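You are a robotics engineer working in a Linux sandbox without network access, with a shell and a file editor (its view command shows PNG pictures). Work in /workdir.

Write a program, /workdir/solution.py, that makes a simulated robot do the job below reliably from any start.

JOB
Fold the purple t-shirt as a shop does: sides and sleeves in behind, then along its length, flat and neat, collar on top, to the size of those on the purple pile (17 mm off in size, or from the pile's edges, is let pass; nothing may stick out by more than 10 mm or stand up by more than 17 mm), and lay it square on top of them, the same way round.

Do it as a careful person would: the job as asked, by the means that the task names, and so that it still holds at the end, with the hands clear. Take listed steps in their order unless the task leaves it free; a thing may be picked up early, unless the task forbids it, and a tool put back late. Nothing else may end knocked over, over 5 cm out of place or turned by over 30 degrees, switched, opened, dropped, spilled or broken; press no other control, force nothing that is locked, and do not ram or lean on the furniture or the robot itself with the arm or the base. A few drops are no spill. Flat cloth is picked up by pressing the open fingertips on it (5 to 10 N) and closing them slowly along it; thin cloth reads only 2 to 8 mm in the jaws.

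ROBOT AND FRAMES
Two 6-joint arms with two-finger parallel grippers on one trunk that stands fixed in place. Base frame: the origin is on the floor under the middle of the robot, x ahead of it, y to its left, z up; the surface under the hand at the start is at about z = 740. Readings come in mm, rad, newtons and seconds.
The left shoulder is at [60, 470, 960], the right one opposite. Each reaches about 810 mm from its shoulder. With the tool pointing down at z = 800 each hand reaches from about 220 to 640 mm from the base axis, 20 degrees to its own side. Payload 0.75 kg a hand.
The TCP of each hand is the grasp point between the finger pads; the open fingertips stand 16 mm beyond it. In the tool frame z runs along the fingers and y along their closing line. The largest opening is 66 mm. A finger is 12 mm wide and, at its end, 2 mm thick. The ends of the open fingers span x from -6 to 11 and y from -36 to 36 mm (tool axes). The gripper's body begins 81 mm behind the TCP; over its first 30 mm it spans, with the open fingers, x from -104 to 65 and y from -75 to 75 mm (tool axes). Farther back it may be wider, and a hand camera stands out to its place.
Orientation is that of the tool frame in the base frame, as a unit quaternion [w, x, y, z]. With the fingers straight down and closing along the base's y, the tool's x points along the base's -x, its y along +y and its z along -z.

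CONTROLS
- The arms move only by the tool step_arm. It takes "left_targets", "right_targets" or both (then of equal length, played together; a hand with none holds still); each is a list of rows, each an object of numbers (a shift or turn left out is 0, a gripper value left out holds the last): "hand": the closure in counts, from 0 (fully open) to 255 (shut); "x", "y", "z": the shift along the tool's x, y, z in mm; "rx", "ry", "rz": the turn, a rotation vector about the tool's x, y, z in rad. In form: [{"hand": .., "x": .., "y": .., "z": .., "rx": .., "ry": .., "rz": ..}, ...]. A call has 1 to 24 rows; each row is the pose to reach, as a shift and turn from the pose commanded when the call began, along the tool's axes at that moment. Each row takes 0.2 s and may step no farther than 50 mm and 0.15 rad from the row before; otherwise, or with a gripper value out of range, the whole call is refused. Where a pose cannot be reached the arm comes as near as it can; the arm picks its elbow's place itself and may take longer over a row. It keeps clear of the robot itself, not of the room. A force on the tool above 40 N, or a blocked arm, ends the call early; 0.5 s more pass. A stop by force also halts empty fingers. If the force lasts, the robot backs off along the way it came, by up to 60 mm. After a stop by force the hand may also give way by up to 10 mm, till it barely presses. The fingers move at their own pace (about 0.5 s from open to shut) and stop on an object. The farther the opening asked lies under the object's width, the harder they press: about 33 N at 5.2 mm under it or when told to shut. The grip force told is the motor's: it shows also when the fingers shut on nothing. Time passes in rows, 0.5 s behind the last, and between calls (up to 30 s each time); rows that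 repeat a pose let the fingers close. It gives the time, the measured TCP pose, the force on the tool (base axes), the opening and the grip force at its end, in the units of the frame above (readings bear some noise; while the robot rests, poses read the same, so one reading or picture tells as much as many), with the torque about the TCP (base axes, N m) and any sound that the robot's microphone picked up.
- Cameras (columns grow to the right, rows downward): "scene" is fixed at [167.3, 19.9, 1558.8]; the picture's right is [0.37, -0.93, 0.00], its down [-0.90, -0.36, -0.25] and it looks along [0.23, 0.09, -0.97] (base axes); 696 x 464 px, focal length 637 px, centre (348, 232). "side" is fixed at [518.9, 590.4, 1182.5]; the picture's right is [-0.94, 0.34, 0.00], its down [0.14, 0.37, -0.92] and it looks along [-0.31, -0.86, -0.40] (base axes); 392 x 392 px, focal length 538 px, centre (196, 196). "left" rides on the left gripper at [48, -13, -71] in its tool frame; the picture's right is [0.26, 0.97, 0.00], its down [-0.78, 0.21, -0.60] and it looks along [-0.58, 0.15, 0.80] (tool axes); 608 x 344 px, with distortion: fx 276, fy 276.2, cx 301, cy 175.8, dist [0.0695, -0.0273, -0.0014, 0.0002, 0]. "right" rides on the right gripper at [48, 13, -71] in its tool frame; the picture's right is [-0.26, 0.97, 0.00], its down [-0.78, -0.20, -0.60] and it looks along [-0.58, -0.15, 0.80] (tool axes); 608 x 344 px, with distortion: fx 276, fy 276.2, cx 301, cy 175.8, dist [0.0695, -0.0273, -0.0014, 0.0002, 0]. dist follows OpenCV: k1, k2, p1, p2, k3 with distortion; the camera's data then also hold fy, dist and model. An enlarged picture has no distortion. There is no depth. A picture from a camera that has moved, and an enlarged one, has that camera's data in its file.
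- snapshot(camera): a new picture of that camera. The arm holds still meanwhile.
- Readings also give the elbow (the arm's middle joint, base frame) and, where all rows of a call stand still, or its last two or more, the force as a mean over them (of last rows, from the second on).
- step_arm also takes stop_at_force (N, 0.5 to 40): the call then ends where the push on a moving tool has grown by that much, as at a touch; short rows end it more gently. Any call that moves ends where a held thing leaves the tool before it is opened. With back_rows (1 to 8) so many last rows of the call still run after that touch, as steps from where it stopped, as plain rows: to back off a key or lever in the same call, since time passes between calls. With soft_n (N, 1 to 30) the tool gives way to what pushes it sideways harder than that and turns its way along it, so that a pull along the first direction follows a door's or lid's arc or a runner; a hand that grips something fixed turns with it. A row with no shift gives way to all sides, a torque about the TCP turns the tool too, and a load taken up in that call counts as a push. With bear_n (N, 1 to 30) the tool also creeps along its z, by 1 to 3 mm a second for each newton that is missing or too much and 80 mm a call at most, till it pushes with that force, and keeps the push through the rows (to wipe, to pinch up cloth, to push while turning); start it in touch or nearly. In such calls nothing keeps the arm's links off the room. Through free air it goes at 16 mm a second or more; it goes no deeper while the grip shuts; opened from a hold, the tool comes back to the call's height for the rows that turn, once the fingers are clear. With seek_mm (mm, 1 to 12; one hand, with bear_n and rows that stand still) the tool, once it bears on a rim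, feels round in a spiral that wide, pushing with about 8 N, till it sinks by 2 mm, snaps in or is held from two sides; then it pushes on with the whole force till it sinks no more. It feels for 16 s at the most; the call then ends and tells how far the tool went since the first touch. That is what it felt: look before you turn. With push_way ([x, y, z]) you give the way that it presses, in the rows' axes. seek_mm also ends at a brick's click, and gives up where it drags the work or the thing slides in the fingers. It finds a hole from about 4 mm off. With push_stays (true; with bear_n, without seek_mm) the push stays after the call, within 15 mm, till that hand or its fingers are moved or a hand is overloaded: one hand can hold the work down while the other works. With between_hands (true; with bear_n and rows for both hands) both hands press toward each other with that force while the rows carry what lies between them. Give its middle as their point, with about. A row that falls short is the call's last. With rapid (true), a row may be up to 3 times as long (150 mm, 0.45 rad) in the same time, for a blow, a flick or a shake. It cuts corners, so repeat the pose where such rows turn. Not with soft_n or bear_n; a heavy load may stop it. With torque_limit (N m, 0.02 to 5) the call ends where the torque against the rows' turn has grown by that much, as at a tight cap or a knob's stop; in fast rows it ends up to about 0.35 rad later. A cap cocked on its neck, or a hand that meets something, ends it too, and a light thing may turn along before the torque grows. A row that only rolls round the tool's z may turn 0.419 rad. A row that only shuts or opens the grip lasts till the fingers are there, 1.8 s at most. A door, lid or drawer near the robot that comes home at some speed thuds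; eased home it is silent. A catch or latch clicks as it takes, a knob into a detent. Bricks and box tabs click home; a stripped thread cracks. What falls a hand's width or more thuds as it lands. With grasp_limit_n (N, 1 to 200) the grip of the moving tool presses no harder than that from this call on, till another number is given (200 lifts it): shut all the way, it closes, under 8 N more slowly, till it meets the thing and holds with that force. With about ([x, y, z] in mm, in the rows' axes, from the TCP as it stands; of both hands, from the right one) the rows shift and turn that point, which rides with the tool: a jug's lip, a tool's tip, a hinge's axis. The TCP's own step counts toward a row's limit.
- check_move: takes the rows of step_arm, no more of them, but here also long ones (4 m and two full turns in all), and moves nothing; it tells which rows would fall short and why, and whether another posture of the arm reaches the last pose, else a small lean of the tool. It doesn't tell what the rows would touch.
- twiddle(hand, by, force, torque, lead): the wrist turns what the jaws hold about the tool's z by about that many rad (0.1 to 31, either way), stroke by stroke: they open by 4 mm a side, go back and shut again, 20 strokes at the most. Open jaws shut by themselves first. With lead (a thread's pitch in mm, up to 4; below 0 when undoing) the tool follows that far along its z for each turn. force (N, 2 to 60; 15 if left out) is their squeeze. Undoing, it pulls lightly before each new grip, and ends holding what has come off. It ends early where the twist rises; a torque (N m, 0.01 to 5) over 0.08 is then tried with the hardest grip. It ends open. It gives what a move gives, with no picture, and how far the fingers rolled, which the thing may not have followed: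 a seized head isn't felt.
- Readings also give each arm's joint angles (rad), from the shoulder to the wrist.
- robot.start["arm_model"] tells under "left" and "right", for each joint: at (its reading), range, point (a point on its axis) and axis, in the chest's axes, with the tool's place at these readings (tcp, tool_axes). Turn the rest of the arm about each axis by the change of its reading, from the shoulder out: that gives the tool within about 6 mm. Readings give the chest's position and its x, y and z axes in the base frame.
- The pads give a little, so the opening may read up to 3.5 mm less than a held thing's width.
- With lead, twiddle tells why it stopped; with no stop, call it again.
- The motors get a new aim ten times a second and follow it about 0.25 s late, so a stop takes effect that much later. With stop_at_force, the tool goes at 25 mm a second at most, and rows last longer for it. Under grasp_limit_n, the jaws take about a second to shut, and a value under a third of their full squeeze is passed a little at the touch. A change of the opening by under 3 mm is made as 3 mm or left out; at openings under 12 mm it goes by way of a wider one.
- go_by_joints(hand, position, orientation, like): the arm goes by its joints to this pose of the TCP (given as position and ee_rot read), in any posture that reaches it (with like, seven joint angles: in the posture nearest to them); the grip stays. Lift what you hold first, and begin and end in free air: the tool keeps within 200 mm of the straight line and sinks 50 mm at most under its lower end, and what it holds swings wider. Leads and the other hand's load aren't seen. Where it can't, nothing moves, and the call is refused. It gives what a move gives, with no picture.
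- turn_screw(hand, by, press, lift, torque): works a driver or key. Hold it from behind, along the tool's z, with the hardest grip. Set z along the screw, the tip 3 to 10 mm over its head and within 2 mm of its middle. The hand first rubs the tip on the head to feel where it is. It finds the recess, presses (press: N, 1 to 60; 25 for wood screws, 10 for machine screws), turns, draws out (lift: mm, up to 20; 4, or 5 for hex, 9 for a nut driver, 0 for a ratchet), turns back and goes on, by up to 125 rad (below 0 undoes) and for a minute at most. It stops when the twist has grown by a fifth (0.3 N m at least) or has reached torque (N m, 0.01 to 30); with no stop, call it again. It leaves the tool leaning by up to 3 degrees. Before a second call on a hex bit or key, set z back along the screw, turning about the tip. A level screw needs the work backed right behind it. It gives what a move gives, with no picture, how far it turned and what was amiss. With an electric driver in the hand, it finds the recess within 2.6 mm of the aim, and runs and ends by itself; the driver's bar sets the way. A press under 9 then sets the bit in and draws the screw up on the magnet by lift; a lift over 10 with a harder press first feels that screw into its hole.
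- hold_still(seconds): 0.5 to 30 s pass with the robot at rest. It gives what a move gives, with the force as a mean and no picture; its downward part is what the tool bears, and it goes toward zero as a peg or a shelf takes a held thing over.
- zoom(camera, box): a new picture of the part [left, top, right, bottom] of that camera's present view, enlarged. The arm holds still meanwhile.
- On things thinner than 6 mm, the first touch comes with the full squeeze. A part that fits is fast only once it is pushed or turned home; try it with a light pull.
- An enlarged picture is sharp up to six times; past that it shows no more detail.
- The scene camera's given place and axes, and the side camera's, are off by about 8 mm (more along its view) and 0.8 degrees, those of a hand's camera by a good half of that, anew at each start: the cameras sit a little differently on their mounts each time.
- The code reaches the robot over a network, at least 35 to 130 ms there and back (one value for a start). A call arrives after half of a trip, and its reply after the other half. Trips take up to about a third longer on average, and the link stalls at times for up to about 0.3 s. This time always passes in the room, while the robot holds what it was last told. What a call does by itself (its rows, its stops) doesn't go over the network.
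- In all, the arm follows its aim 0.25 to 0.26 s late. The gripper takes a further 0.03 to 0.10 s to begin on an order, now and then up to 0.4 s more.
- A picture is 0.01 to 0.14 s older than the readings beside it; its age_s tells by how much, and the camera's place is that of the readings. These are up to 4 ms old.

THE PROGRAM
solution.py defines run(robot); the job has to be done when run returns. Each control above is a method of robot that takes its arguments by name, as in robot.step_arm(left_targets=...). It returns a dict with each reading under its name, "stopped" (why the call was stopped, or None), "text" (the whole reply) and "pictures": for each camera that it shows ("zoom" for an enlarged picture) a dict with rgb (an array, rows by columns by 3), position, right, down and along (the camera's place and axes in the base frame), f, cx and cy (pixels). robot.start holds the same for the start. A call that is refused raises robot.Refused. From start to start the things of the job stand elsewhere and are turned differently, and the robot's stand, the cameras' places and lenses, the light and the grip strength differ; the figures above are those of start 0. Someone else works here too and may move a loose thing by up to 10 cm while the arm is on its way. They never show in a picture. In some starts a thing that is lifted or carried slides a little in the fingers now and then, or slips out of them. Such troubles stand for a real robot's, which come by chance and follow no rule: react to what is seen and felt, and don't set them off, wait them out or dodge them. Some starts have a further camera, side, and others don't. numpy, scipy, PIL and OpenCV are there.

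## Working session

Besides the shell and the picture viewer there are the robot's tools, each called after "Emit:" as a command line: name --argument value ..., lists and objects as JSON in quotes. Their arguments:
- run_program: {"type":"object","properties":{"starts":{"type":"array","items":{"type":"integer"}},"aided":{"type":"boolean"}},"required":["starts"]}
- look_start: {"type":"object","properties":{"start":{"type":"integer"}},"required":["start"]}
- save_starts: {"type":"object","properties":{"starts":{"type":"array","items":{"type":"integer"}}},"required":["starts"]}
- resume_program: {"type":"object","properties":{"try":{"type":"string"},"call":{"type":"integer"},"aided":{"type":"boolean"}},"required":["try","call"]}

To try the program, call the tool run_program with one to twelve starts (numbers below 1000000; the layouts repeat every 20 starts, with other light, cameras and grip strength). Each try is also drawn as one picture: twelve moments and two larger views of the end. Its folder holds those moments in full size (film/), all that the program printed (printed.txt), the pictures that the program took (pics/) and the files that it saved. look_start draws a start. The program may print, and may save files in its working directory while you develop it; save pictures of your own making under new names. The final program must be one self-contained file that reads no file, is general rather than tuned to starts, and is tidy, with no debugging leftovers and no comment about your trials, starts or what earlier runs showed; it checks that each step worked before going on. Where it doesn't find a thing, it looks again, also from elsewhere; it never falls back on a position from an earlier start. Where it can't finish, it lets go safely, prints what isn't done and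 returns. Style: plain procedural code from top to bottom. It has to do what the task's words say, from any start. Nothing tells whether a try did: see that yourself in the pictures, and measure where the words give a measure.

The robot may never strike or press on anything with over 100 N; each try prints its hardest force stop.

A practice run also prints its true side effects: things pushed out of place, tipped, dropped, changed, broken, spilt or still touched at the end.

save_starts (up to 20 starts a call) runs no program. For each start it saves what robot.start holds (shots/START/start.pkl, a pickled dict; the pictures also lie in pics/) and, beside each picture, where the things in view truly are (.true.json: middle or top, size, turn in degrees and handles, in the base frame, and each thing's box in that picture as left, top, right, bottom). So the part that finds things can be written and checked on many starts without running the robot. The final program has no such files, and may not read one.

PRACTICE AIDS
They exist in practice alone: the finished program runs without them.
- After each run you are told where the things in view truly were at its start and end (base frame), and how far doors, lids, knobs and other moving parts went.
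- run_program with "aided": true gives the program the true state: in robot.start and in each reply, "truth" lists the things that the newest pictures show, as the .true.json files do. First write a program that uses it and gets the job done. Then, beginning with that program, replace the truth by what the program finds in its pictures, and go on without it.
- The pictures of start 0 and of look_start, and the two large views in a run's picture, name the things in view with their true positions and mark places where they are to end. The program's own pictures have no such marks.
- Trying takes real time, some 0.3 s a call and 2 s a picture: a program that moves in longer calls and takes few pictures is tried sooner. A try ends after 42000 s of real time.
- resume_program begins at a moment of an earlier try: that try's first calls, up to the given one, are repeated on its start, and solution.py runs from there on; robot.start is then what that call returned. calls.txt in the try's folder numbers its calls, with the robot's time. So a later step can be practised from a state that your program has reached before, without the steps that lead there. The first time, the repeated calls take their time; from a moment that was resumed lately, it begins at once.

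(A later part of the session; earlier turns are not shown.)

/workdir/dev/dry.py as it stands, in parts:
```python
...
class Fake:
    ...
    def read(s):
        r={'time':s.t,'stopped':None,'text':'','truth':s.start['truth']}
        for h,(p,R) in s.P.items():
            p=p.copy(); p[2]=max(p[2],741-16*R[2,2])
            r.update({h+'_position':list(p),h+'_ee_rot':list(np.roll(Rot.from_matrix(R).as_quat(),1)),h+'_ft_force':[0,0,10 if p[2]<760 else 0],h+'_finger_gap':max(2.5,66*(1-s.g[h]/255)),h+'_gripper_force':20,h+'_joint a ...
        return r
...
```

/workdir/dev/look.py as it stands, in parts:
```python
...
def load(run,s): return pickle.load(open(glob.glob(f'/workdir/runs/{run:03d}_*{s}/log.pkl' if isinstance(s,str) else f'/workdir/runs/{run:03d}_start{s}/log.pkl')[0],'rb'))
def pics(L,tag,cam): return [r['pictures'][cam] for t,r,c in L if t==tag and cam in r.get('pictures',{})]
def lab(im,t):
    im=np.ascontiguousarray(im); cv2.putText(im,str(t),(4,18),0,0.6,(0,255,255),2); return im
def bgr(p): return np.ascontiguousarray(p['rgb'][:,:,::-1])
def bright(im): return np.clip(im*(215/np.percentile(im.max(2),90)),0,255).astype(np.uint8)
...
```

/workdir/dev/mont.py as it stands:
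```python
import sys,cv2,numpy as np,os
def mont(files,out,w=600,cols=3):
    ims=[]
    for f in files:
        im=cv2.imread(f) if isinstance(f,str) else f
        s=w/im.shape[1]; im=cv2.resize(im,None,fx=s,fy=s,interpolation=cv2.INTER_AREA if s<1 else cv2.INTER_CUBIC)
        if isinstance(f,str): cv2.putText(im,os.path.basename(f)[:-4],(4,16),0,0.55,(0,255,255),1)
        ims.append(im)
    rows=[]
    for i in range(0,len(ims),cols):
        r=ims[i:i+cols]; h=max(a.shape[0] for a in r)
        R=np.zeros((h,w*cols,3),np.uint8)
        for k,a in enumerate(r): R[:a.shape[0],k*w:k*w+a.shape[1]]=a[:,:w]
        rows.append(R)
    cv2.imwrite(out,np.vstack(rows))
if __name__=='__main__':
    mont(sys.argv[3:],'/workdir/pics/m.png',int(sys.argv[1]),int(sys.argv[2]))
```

```bash
cd /workdir; cat runs/016_start3/out.txt | cut -c1-420; grep -v '^{' runs/016_start1/out.txt | cut -c1-200
```

```text
  t=1.6 _run_code>withdraw | l [280.3, 307.8, 950.0] e=[0.3, -2.2, 0.0] F=[8, -6, 1] g=66.0 | r [282.0, -307.6, 950.4] e=[2.0, 2.4, 0.4] F=[7, 6, 2] g=66.0
A
  t=4.7 _run_code>hover | l [293.2, 256.8, 798.6] e=[0.4, -4.6, 12.0] F=[4, -1, -4] g=55.9 STOP stopped in row 11 (left hand): the force on the tool passed its limit at 40 N (the readings are from after the stop); the commanded pose is now the measured one
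  t=5.4 _run_code>hover | l [293.4, 257.4, 797.1] e=[0.6, -4.0, 10.5] F=[-4, 0, 9] g=55.9
  t=7.6 _run_code>call | l [293.9, 258.1, 799.1] e=[1.1, -3.3, 12.5] F=[-1, -1, 10] g=55.9
{'bear_n': 2, 'push_way': [-6.692736342897793e-17, 0.8480480961564261, 0.5299192642332048]} stops so far: 1, the hardest at 40 N
  t=9.1 _run_code>call | l [282.1, 226.2, 796.9] e=[10.4, 4.5, 10.3] F=[8, 5, 9] g=55.9
{'step': 10, 'bear_n': 2, 'push_way': [-6.692736342897793e-17, 0.8480480961564261, 0.5299192642332048]} stops so far: 1, the hardest at 40 N
  t=10.1 _run_code>call | l [282.3, 226.1, 797.0] e=[10.6, 4.4, 10.4] F=[8, 5, 10] g=55.9
{} stops so far: 1, the hardest at 40 N
  t=10.9 _run_code>call | l [274.0, 221.7, 829.2] e=[2.3, 0.1, 2.6] F=[6, -3, -9] g=55.9
{} stops so far: 1, the hardest at 40 N
B
  t=13.6 _run_code>hover | l [294.1, 260.7, 805.4] e=[1.3, -0.8, 18.8] F=[-8, 3, 26] g=52.2 | r [292.7, -217.8, 789.6] e=[-0.1, 3.6, 3.0] F=[-6, -1, 5] g=55.9
  t=15.8 _run_code>call | l [294.0, 261.7, 802.6] e=[1.2, 0.3, 16.0] F=[-5, -2, 11] g=53.6 | r [290.3, -209.6, 783.0] e=[-2.5, 11.8, -3.6] F=[-3, -2, 6] g=55.9
{'bear_n': 2} stops so far: 1, the hardest at 40 N
  t=17.4 _run_code>call | l [285.3, 238.9, 804.6] e=[13.6, 17.2, 18.0] F=[9, 2, 3] g=55.0 | r [268.5, -164.1, 780.4] e=[-3.2, 17.6, -6.1] F=[4, 0, 4] g=55.9
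{'step': 10, 'bear_n': 2} stops so far: 1, the hardest at 40 N
  t=18.3 _run_code>call | l [285.2, 238.6, 804.9] e=[13.5, 16.9, 18.3] F=[8, 4, 4] g=55.0 | r [268.6, -164.0, 780.3] e=[-3.1, 17.7, -6.3] F=[3, 0, 3] g=55.9
{} stops so far: 1, the hardest at 40 N
  t=19.1 _run_code>call | l [280.7, 236.2, 838.5] e=[9.0, 14.5, 11.9] F=[6, -1, -8] g=55.9 | r [267.6, -165.0, 812.5] e=[-4.1, 16.7, -14.1] F=[6, 3, -8] g=55.9
{} stops so far: 1, the hardest at 40 N
C
  t=20.5 _run_code>hover | l [300.9, 274.5, 811.6] e=[8.1, 13.0, 25.1] F=[-5, 2, 17] g=53.1 | r [284.7, -204.5, 779.9] e=[-8.1, 16.9, -6.7] F=[-6, -3, 5] g=55.9
  t=21.8 _run_code>call | l [304.4, 270.3, 813.4] e=[11.6, 8.9, 56.8] F=[4, -1, -4] g=54.1 STOP stopped in row 4 (left hand): the force on the tool changed by as much as was asked; the commanded pose now lies on the row's line, as far along as the tool got
EXC Failed("an arm was stopped: stopped in row 4 (left hand): the force on the tool changed by as much as was asked; the commanded pose now lies on the row's line, as far along as the tool got")
{'step': 5, 'stop_at_force': 8} stops so far: 1, the hardest at 40 N
stopped in row 4 (left hand): the force on the tool changed by as much as was asked; the commanded pose now lies on the row's line, as far along as the tool got
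  t=23.1 _run_code>call | r [284.6, -204.6, 772.5] e=[-8.2, 16.9, 15.9] F=[4, -1, -2] g=55.0 STOP stopped in row 4 (right hand): the force on the tool changed by as much as was asked; the commanded pose now lies on the row's line, as far along as the tool got
EXC Failed("an arm was stopped: stopped in row 4 (right hand): the force on the tool changed by as much as was asked; the commanded pose now lies on the row's line, as far along as the tool got")
{'step': 5, 'stop_at_force': 8} stops so far: 1, the hardest at 40 N
stopped in row 4 (right hand): the force on the tool changed by as much as was asked; the commanded pose now lies on the row's line, as far along as the tool got
  t=24.7 _run_code>call | l [287.7, 235.5, 815.5] e=[4.5, 4.9, -0.9] F=[8, 1, -4] g=55.4 | r [266.9, -168.3, 772.6] e=[3.5, -3.4, -2.9] F=[6, 0, -7] g=55.9
{'step': 10} stops so far: 1, the hardest at 40 N
  t=25.4 _run_code>call | l [285.8, 233.9, 851.8] e=[2.5, 3.3, -4.6] F=[8, -3, -7] g=55.9 | r [264.6, -164.7, 810.0] e=[1.2, 0.1, -5.5] F=[6, 3, -7] g=55.9
{} stops so far: 1, the hardest at 40 N
  t=2.0 _run_code>withdraw | l [281.6, 309.7, 950.3] e=[1.6, -0.3, 0.3] F=[7, -5, 2] g=66.0 | r [279.5, -308.4, 948.6] e=[-0.5, 1.6, -1.4] F=[8, 5, 2] g=66.0
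A
  t=4.8 _run_code>hover | l [292.4, 260.9, 790.1] e=[-0.4, -0.5, 3.5] F=[-5, 1, 5] g=55.9
  t=6.9 _run_code>call | l [293.0, 260.7, 783.0] e=[0.2, -0.7, -3.5] F=[-6, 2, 5] g=55.9
  t=8.5 _run_code>call | l [277.5, 220.7, 778.7] e=[5.8, -1.0, -7.9] F=[2, 0, 3] g=55.9
  t=9.4 _run_code>call | l [277.5, 220.6, 778.6] e=[5.8, -1.1, -8.0] F=[3, -1, 4] g=55.9
  t=10.2 _run_code>call | l [275.9, 221.6, 812.8] e=[4.3, -0.1, -13.8] F=[7, -2, -8] g=55.9
B
  t=13.0 _run_code>hover | l [294.1, 260.4, 778.9] e=[1.3, -1.0, -7.6] F=[-5, 2, 6] g=55.9 | r [292.3, -218.8, 791.7] e=[-0.5, 2.7, 5.1] F=[-7, -3, 6] g=55.9
  t=15.2 _run_code>call | l [293.5, 253.5, 773.0] e=[0.7, -7.9, -13.6] F=[0, 1, 5] g=55.9 | r [291.0, -209.7, 786.1] e=[-1.8, 11.7, -0.4] F=[-2, -1, 4] g=55.9
  t=16.7 _run_code>call | l [271.6, 208.6, 769.1] e=[-0.1, -13.1, -17.5] F=[3, 0, 2] g=55.9 | r [268.8, -164.4, 782.9] e=[-2.9, 17.3, -3.7] F=[3, 1, 3] g=55.9
  t=17.7 _run_code>call | l [271.6, 208.6, 769.0] e=[-0.1, -13.1, -17.6] F=[4, 0, 1] g=55.9 | r [269.0, -164.3, 782.8] e=[-2.6, 17.4, -3.8] F=[3, 1, 4] g=55.9
  t=18.5 _run_code>call | l [268.3, 209.6, 802.7] e=[-3.3, -12.1, -23.9] F=[6, -2, -8] g=55.9 | r [267.5, -165.4, 813.6] e=[-4.2, 16.3, -13.0] F=[6, 3, -10] g=55.9
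C
  t=19.9 _run_code>hover | l [287.8, 249.4, 771.1] e=[-5.0, -12.1, -15.5] F=[-6, 2, 5] g=55.9 | r [284.4, -206.1, 782.9] e=[-8.4, 15.4, -3.7] F=[-6, -3, 6] g=55.9
  t=21.1 _run_code>call | l [289.0, 249.0, 765.7] e=[-3.8, -12.5, 9.1] F=[2, 2, -1] g=54.9 STOP stopped in row 3 (left hand): the force on the tool changed by as much as was asked; the commanded pose 
EXC Failed("an arm was stopped: stopped in row 3 (left hand): the force on the tool changed by as much as was asked; the commanded pose now lies on the row's line, as far along as the tool got")
  t=22.4 _run_code>call | r [282.7, -206.2, 771.5] e=[-10.1, 15.2, 14.9] F=[4, 2, -11] g=55.9 STOP stopped in row 4 (right hand): the force on the tool changed by as much as was asked; the commanded p
EXC Failed("an arm was stopped: stopped in row 4 (right hand): the force on the tool changed by as much as was asked; the commanded pose now lies on the row's line, as far along as the tool got")
  t=24.0 _run_code>call | l [270.8, 212.7, 766.1] e=[2.9, 3.5, -2.6] F=[8, 1, -7] g=55.9 | r [262.5, -167.7, 775.7] e=[0.9, -1.2, 1.2] F=[6, 3, -11] g=55.9
  t=24.8 _run_code>call | l [269.1, 209.6, 803.3] e=[1.2, 0.3, -5.4] F=[6, -2, -8] g=55.9 | r [264.6, -166.8, 814.2] e=[3.0, -0.3, -0.4] F=[7, 4, -9] g=55.9
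```

```bash
cd /workdir
sed -n '1,80p' runs/015_start0/out.txt | cut -c1-210 | grep -v 'withdraw\|^corner\|^mount'; for s in 1 3 6 7 9 10 16; do echo == $s; grep '^shirt\|^starts\|^folded\|SHORT' runs/015_start$s/out.txt | cut -c1-130 | tr '\n' ';' | sed 's/shirt //g'; echo; done
```

```text
shirt [218.1, 36.2, 0.4]
scene [-6.1, -0.8, 0.4, -9.1, -13.2, 0.1]
  t=4.8 _run_code>survey | l [531.4, 279.2, 850.1] e=[-1.5, 0.8, 0.1] F=[-13, 5, 0] g=66.0 | r [533.8, -223.8, 850.8] e=[-3.4, 2.8, 0.8] F=[-16, -8, -1] g=66.0
  t=5.9 _run_code>survey | l [535.6, 277.7, 789.1] e=[2.7, -0.7, 4.1] F=[1, 0, 5] g=66.0 | r [538.6, -221.8, 789.7] e=[1.4, 4.8, 4.7] F=[2, 2, 5] g=66.0
survey [542.4, 275.0] [542.3, -239.4] [204.3, 17.9] -0.0
shirt [204.1, 18.0, -0.0]
  t=12.0 bring_in_reach>slide | l [490.5, 141.7, 740.8] e=[0.8, -1.2, 5.1] F=[-11, 8, 8] g=66.0
  t=13.6 bring_in_reach>slide | l [524.2, 216.5, 741.4] e=[-1.6, -15.6, 5.7] F=[10, -9, 7] g=65.6
  t=14.7 bring_in_reach>slide | l [515.4, 216.3, 810.2] e=[-2.9, 2.7, -15.5] F=[2, -1, -6] g=66.0
#slid own [[234.0, -74.0], [233.0, 259.0], [578.0, 346.0], [575.0, -158.0]] neck [664.0, 93.0, 742.0] top 748.0 c [463.0, 94.0, 742.0]
shirt [235.2, 91.3, -0.1]
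  t=20.3 fold_side>pinch | l [247.0, -67.9, 773.9] e=[2.2, -0.5, 5.9] F=[0, -1, 4] g=66.0 | r [568.5, -158.3, 770.9] e=[-1.6, 3.8, 2.9] F=[-10, -7, 4] g=66.0
  t=21.8 fold_side>pinch | l [239.5, -74.2, 757.6] e=[2.8, 1.8, 1.6] F=[-7, 20, 3] g=35.0 | r [568.9, -158.0, 758.6] e=[0.0, 1.9, 2.6] F=[2, 1, 3] g=25.8
  t=22.9 fold_side>pinch | l [238.8, -77.7, 740.0] e=[4.9, 0.0, 11.8] F=[-5, 17, 9] g=35.4 | r [570.5, -157.1, 740.7] e=[1.6, 4.9, 13.6] F=[7, 5, 16] g=26.2 SHORT ["row 3 (row 3: the arm would meet the robot's 
  t=24.7 fold_side>pinch | l [240.8, -77.5, 740.7] e=[2.1, -7.0, 3.3] F=[6, -18, 7] g=1.7 | r [571.5, -151.7, 741.4] e=[4.1, 4.2, 4.6] F=[-13, -8, 13] g=2.0
starts [243.0, -178.8, 750.0] [568.7, -277.9, 750.0]
  t=26.9 _run_code>fold_side | l [245.9, -181.0, 750.2] e=[2.9, -2.2, 0.2] F=[1, -2, 4] g=1.4 | r [566.4, -260.9, 745.6] e=[-2.4, 17.0, -4.4] F=[3, 4, 5] g=1.7
  t=27.8 fold_side>make_up | l [245.1, -179.3, 745.4] e=[5.0, -2.8, -4.6] F=[7, -20, 0] g=1.4 | r [568.1, -274.9, 745.5] e=[-3.0, 19.9, -4.5] F=[15, 13, 8] g=1.7
shirt [227.0, -35.9, -0.1]
#dragged own [[248.0, -173.0], [226.0, 133.0], [570.0, 219.0], [570.0, -276.0]] neck [658.0, -33.0, 742.0] top 750.0 c [458.0, -33.0, 742.0]
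  t=32.5 _run_code>fold_side | l [245.9, -77.1, 757.8] e=[0.6, -2.2, -1.2] F=[1, -3, 3] g=1.4 | r [566.9, -5.1, 750.9] e=[-1.8, -2.2, -9.1] F=[-14, -16, 8] g=2.0
crease [94.6, 96.4, 98.1] 5.1 4.7
#fixed own [[248.0, -71.0], [226.0, 133.0], [570.0, 219.0], [576.0, -12.0]] neck [658.0, -33.0, 742.0] top 769.0 c [458.0, -5.0, 745.0]
  t=34.2 fold_side>let_go | l [243.0, -62.7, 824.7] e=[-2.3, 0.2, -14.3] F=[5, -13, -7] g=24.5 | r [559.9, -0.8, 806.0] e=[-4.0, -5.4, -34.0] F=[1, 2, -8] g=23.8
shirt [230.0, -36.0, -1.2]
#side own [[242.0, -77.0], [230.0, 133.0], [576.0, 213.0], [572.0, -7.0]] neck [659.0, -40.0, 742.0] top 764.0 c [459.0, -9.0, 744.0]
folded [96.0, 95.9, 95.7] [89.5, 91.5, 93.5]
shirt [230.3, -36.1, -1.1]
  t=40.7 bring_in_reach>slide | r [457.0, -82.7, 743.0] e=[2.6, 3.7, 7.6] F=[-12, -10, 20] g=66.0
  t=42.1 bring_in_reach>slide | r [452.9, -136.6, 744.0] e=[0.3, 23.0, 8.6] F=[9, 12, 16] g=64.9
  t=43.3 bring_in_reach>slide | r [448.5, -144.7, 800.1] e=[-4.5, -5.1, -25.3] F=[1, 0, -8] g=65.6
#slid own [[243.0, -121.0], [239.0, 90.0], [568.0, 165.0], [563.0, -58.0]] neck [654.0, -88.0, 742.0] top 763.0 c [457.0, -59.0, 744.0]
shirt [221.9, -83.7, -1.7]
  t=48.7 bring_in_reach>slide | r [448.0, -133.5, 743.4] e=[2.7, 2.8, 6.8] F=[-11, -9, 21] g=66.0
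  t=49.7 bring_in_reach>slide | r [431.7, -147.4, 744.2] e=[9.7, 12.9, 7.6] F=[12, 10, 13] g=64.9
  t=50.8 bring_in_reach>slide | r [430.9, -148.3, 804.4] e=[-5.0, -2.2, -22.2] F=[0, 1, -8] g=65.6
#slid own [[234.0, -124.0], [239.0, 86.0], [575.0, 144.0], [555.0, -78.0]] neck [644.0, -114.0, 742.0] top 764.0 c [449.0, -73.0, 744.0]
shirt [213.8, -84.2, -5.0]
  t=56.5 fold_side>pinch | l [571.4, 138.0, 766.7] e=[1.3, -5.9, -1.3] F=[0, -1, 4] g=65.6 | r [252.1, 73.7, 763.0] e=[2.1, -0.5, -5.0] F=[-3, -10, 4] g=65.6
  t=57.8 fold_side>pinch | l [570.1, 138.0, 756.4] e=[1.9, -3.2, 0.4] F=[3, -1, 4] g=25.5 | r [249.7, 78.1, 748.7] e=[1.9, -1.9, -7.3] F=[-7, -21, 3] g=34.7
  t=59.0 fold_side>pinch | l [572.9, 136.2, 742.7] e=[6.7, -8.1, 16.0] F=[8, -6, 16] g=25.5 | r [252.2, 86.6, 741.5] e=[6.3, 4.8, 13.7] F=[-5, -17, 22] g=35.0
  t=60.8 fold_side>pinch | l [570.3, 130.5, 742.8] e=[5.9, -8.6, 16.1] F=[-12, 8, 17] g=2.0 | r [255.4, 86.8, 740.6] e=[6.2, 12.0, 12.8] F=[6, 17, 15] g=2.4
starts [243.1, 163.8, 750.0] [564.2, 264.5, 750.0]
  t=62.5 _run_code>fold_side | l [561.7, 254.5, 742.3] e=[-2.5, -9.9, -7.7] F=[16, -10, -1] g=1.7 | r [250.3, 163.6, 741.7] e=[7.2, -0.2, -8.3] F=[8, 20, 2] g=2.0
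  t=63.3 fold_side>make_up | l [561.4, 261.9, 742.5] e=[-5.3, -12.5, -7.5] F=[15, -11, 1] g=1.7 | r [250.0, 164.1, 741.7] e=[14.1, 0.1, -8.3] F=[9, 20, 0] g=2.0
shirt [215.6, 16.6, -0.6]
#dragged own [[231.0, -13.0], [252.0, 160.0], [565.0, 268.0], [558.0, 51.0]] neck [648.0, 19.0, 742.0] top 761.0 c [449.0, 49.0, 744.0]
  t=68.2 _run_code>fold_side | l [556.7, -26.4, 758.6] e=[-1.9, 0.7, -5.4] F=[-11, 14, 7] g=1.7 | r [250.2, 44.4, 755.7] e=[1.4, 3.5, -3.3] F=[1, 2, 4] g=2.0
crease [85.6, 92.7, 99.9] 2.8 7.2
#fixed own [[231.0, -14.0], [254.0, 41.0], [568.0, -19.0], [560.0, 45.0]] neck [648.0, 18.0, 742.0] top 771.0 c [450.0, 17.0, 747.0]
  t=70.0 fold_side>let_go | l [551.2, -29.9, 817.7] e=[-2.7, 4.5, -26.3] F=[4, -4, -8] g=23.8 | r [249.2, 28.5, 820.6] e=[0.4, -0.5, -18.4] F=[6, 13, -7] g=24.1
shirt [223.4, 17.2, -0.3]
#side own [[231.0, -15.0], [244.0, 40.0], [566.0, -15.0], [560.0, 52.0]] neck [650.0, 21.0, 742.0] top 764.0 c [450.0, 19.0, 747.0]
folded [88.5, 94.4, 100.2] [83.0, 87.1, 91.3]
strip [223.3, 13.1, 0.6] [184.6, 189.8, 194.9] 1.9 440.7
== 1
[213.0, 21.7, 0.3];[202.5, 17.9, 0.1];[233.7, 95.7, -0.0];  t=22.5 fold_side>pinch | l [243.7, -63.2, 740.3] e=[10.6, 0.1, 11.6] F=[-1, 7, 12] g=35.4 | r [568.5, -155.9, 741.2] e=[2.7, 7.1;starts [246.4, -172.7, 750.0] [569.4, -280.7, 750.0];  t=27.4 fold_side>make_up | l [253.8, -172.9, 742.7] e=[15.0, -0.0, -7.3] F=[-2, 9, 10] g=1.8 | r [569.1, -277.9, 744.4] e=[1.2, ;[223.1, -43.9, 1.4];[227.2, -42.0, -0.4];folded [87.5, 95.7, 103.8] [89.5, 91.5, 93.5];[226.9, -41.8, -0.5];[225.5, -111.2, 5.1];  t=51.4 fold_side>pinch | l [541.7, 175.6, 742.3] e=[4.2, -7.0, 13.6] F=[1, -1, 6] g=25.5 | r [234.9, 55.4, 740.2] e=[2.0, -19.8,;starts [244.8, 159.3, 750.0] [564.6, 268.6, 750.0];[220.0, 15.3, 0.3];[225.0, 12.0, 1.4];folded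 [88.9, 92.3, 95.7] [91.5, 87.3, 83.2];
== 3
[192.2, 28.6, -0.4];[199.2, 17.2, 0.4];[233.6, 88.1, 0.4];starts [249.9, -166.2, 750.0] [570.0, -282.8, 750.0];[219.1, -43.4, 1.4];[220.4, -42.3, 1.1];folded [96.9, 91.7, 86.5] [89.5, 91.5, 93.5];[220.3, -42.3, 1.1];[225.1, -102.4, 3.1];starts [248.2, 157.4, 750.0] [565.4, 270.5, 750.0];[218.7, 17.7, 0.7];[220.2, 15.0, 1.5];folded [84.4, 84.4, 84.5] [82.1, 91.3, 100.5];
== 6
[204.1, 24.4, 1.0];[204.4, 17.7, 0.3];[232.6, 93.4, 0.1];  t=23.6 fold_side>pinch | l [241.8, -73.8, 743.0] e=[8.3, -0.3, 14.6] F=[-3, 12, 15] g=35.4 | r [567.9, -154.5, 741.4] e=[4.6, 4.;starts [244.7, -176.2, 750.0] [567.4, -278.3, 750.0];  t=27.4 _run_code>fold_side | l [252.1, -174.8, 746.8] e=[7.5, 1.4, -3.2] F=[-2, 9, 11] g=2.4 | r [571.4, -260.9, 744.9] e=[4.0, ;  t=28.2 fold_side>make_up | l [252.1, -175.1, 746.8] e=[14.9, 2.5, -3.2] F=[-4, 17, 10] g=2.4 | r [567.9, -268.5, 744.9] e=[4.6, ;[227.3, -40.0, 1.7];[230.1, -34.2, -0.2];folded [68.4, 86.6, 104.9] [89.5, 91.5, 93.5];[230.3, -34.7, -0.1];[226.4, -84.9, -2.2];starts [241.9, 165.7, 750.0] [564.2, 266.0, 750.0];  t=58.1 _run_code>fold_side | l [572.7, 251.9, 743.4] e=[8.5, -14.1, -6.6] F=[12, -9, 0] g=1.2 | r [257.7, 162.1, 742.9] e=[15.8,;  t=58.9 fold_side>make_up | l [568.3, 261.4, 743.2] e=[12.6, -18.6, -6.8] F=[18, -12, 0] g=1.2 | r [257.7, 162.1, 742.9] e=[31.6,;[221.5, -4.2, 2.8];[228.5, -8.1, 4.5];folded [95.1, 97.0, 98.8] [110.6, 96.4, 82.2];
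== 7
[192.4, 21.4, 0.2];[200.4, 20.2, 0.0];[237.4, 87.9, 1.6];starts [249.0, -171.2, 750.0] [569.5, -280.9, 750.0];[223.9, -36.5, 0.6];[225.2, -36.2, 0.3];folded [91.9, 92.8, 93.7] [89.5, 91.5, 93.5];[225.3, -36.2, 0.3];[221.5, -101.2, 1.6];starts [244.0, 159.4, 750.0] [565.1, 268.8, 750.0];[215.4, 18.6, -0.2];[221.0, 16.8, 0.3];folded [91.9, 94.0, 96.0] [87.1, 90.2, 93.3];
== 9
[190.1, 26.3, -0.5];[203.5, 19.8, 0.1];[233.0, 91.5, 0.2];  t=23.5 fold_side>pinch | l [242.2, -72.7, 740.5] e=[8.0, 1.3, 12.2] F=[-6, 17, 12] g=35.5 | r [571.7, -154.6, 743.6] e=[4.9, 8.8;starts [244.6, -175.1, 750.0] [568.0, -279.7, 750.0];  t=28.2 fold_side>make_up | l [253.6, -178.9, 744.5] e=[18.1, -5.9, -5.5] F=[-3, 10, 10] g=2.4 | r [568.4, -270.3, 742.8] e=[2.8,;[224.7, -44.1, 2.0];[230.2, -39.0, 0.8];folded [86.7, 92.4, 98.1] [89.5, 91.5, 93.5];[230.4, -39.1, 0.8];[228.6, -101.8, 5.0];  t=53.5 fold_side>pinch | l [548.1, 179.2, 742.2] e=[11.4, -9.2, 13.4] F=[10, -7, 10] g=25.5 | r [239.0, 73.7, 740.1] e=[10.9, -5;starts [241.0, 164.2, 750.0] [564.1, 266.5, 750.0];  t=58.2 fold_side>make_up | l [563.3, 264.0, 740.7] e=[4.2, -14.4, -9.3] F=[15, -11, 5] g=1.0 | r [247.8, 162.5, 744.4] e=[13.4, ;[218.2, 7.2, 2.1];[226.6, 5.2, 3.3];folded [92.8, 96.8, 100.8] [92.3, 90.6, 88.9];
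== 10
[188.6, 23.2, -0.7];[200.3, 17.2, 0.2];[227.1, 88.6, 0.8];starts [246.8, -169.9, 750.0] [569.6, -280.4, 750.0];[222.3, -38.7, 1.1];[222.8, -38.1, 0.8];folded [92.9, 91.2, 89.5] [89.5, 91.5, 93.5];[222.6, -38.0, 0.8];[226.5, -102.2, 3.4];starts [245.3, 162.5, 750.0] [564.7, 268.8, 750.0];[222.4, 18.3, 0.6];[227.2, 18.4, 0.7];folded [93.6, 97.6, 101.6] [86.1, 91.8, 97.6];
== 16
[201.5, 27.6, 0.0];[201.7, 18.7, 0.3];[234.0, 92.0, 0.1];starts [249.0, -169.4, 750.0] [569.2, -281.7, 750.0];[228.0, -33.7, -0.7];[229.9, -34.1, -0.9];folded [90.7, 92.3, 94.0] [89.5, 91.5, 93.5];[229.7, -34.1, -0.9];[219.6, -97.2, -0.2];starts [245.1, 160.7, 750.0] [565.9, 268.4, 750.0];[217.3, 21.3, -0.8];[220.0, 21.5, -0.8];folded [92.7, 93.7, 94.7] [88.3, 90.7, 93.0];
```

```bash
cd /workdir/dev; cat > /tmp/a.py <<'E'
import sys; sys.path.insert(0,'/workdir/dev')
from look import *
g={}; exec(open('p1_base.py').read()+open('p2_vis.py').read(),g)
ims=[]
for s in (0,1,7,9):
    L=load(15,s)
    for h in ('left','right'):
        p=pics(L,'scoop',h)[0]; a=bright(bgr(p))
        for x,y in g['edge_pixels'](p,25): a[y,x]=(0,255,0)
        ims.append(lab(a,f'{s} {h}'))
mont(ims,'../pics/m.png',560,2)
E
python3 /tmp/a.py
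```

```text
(no output)
```

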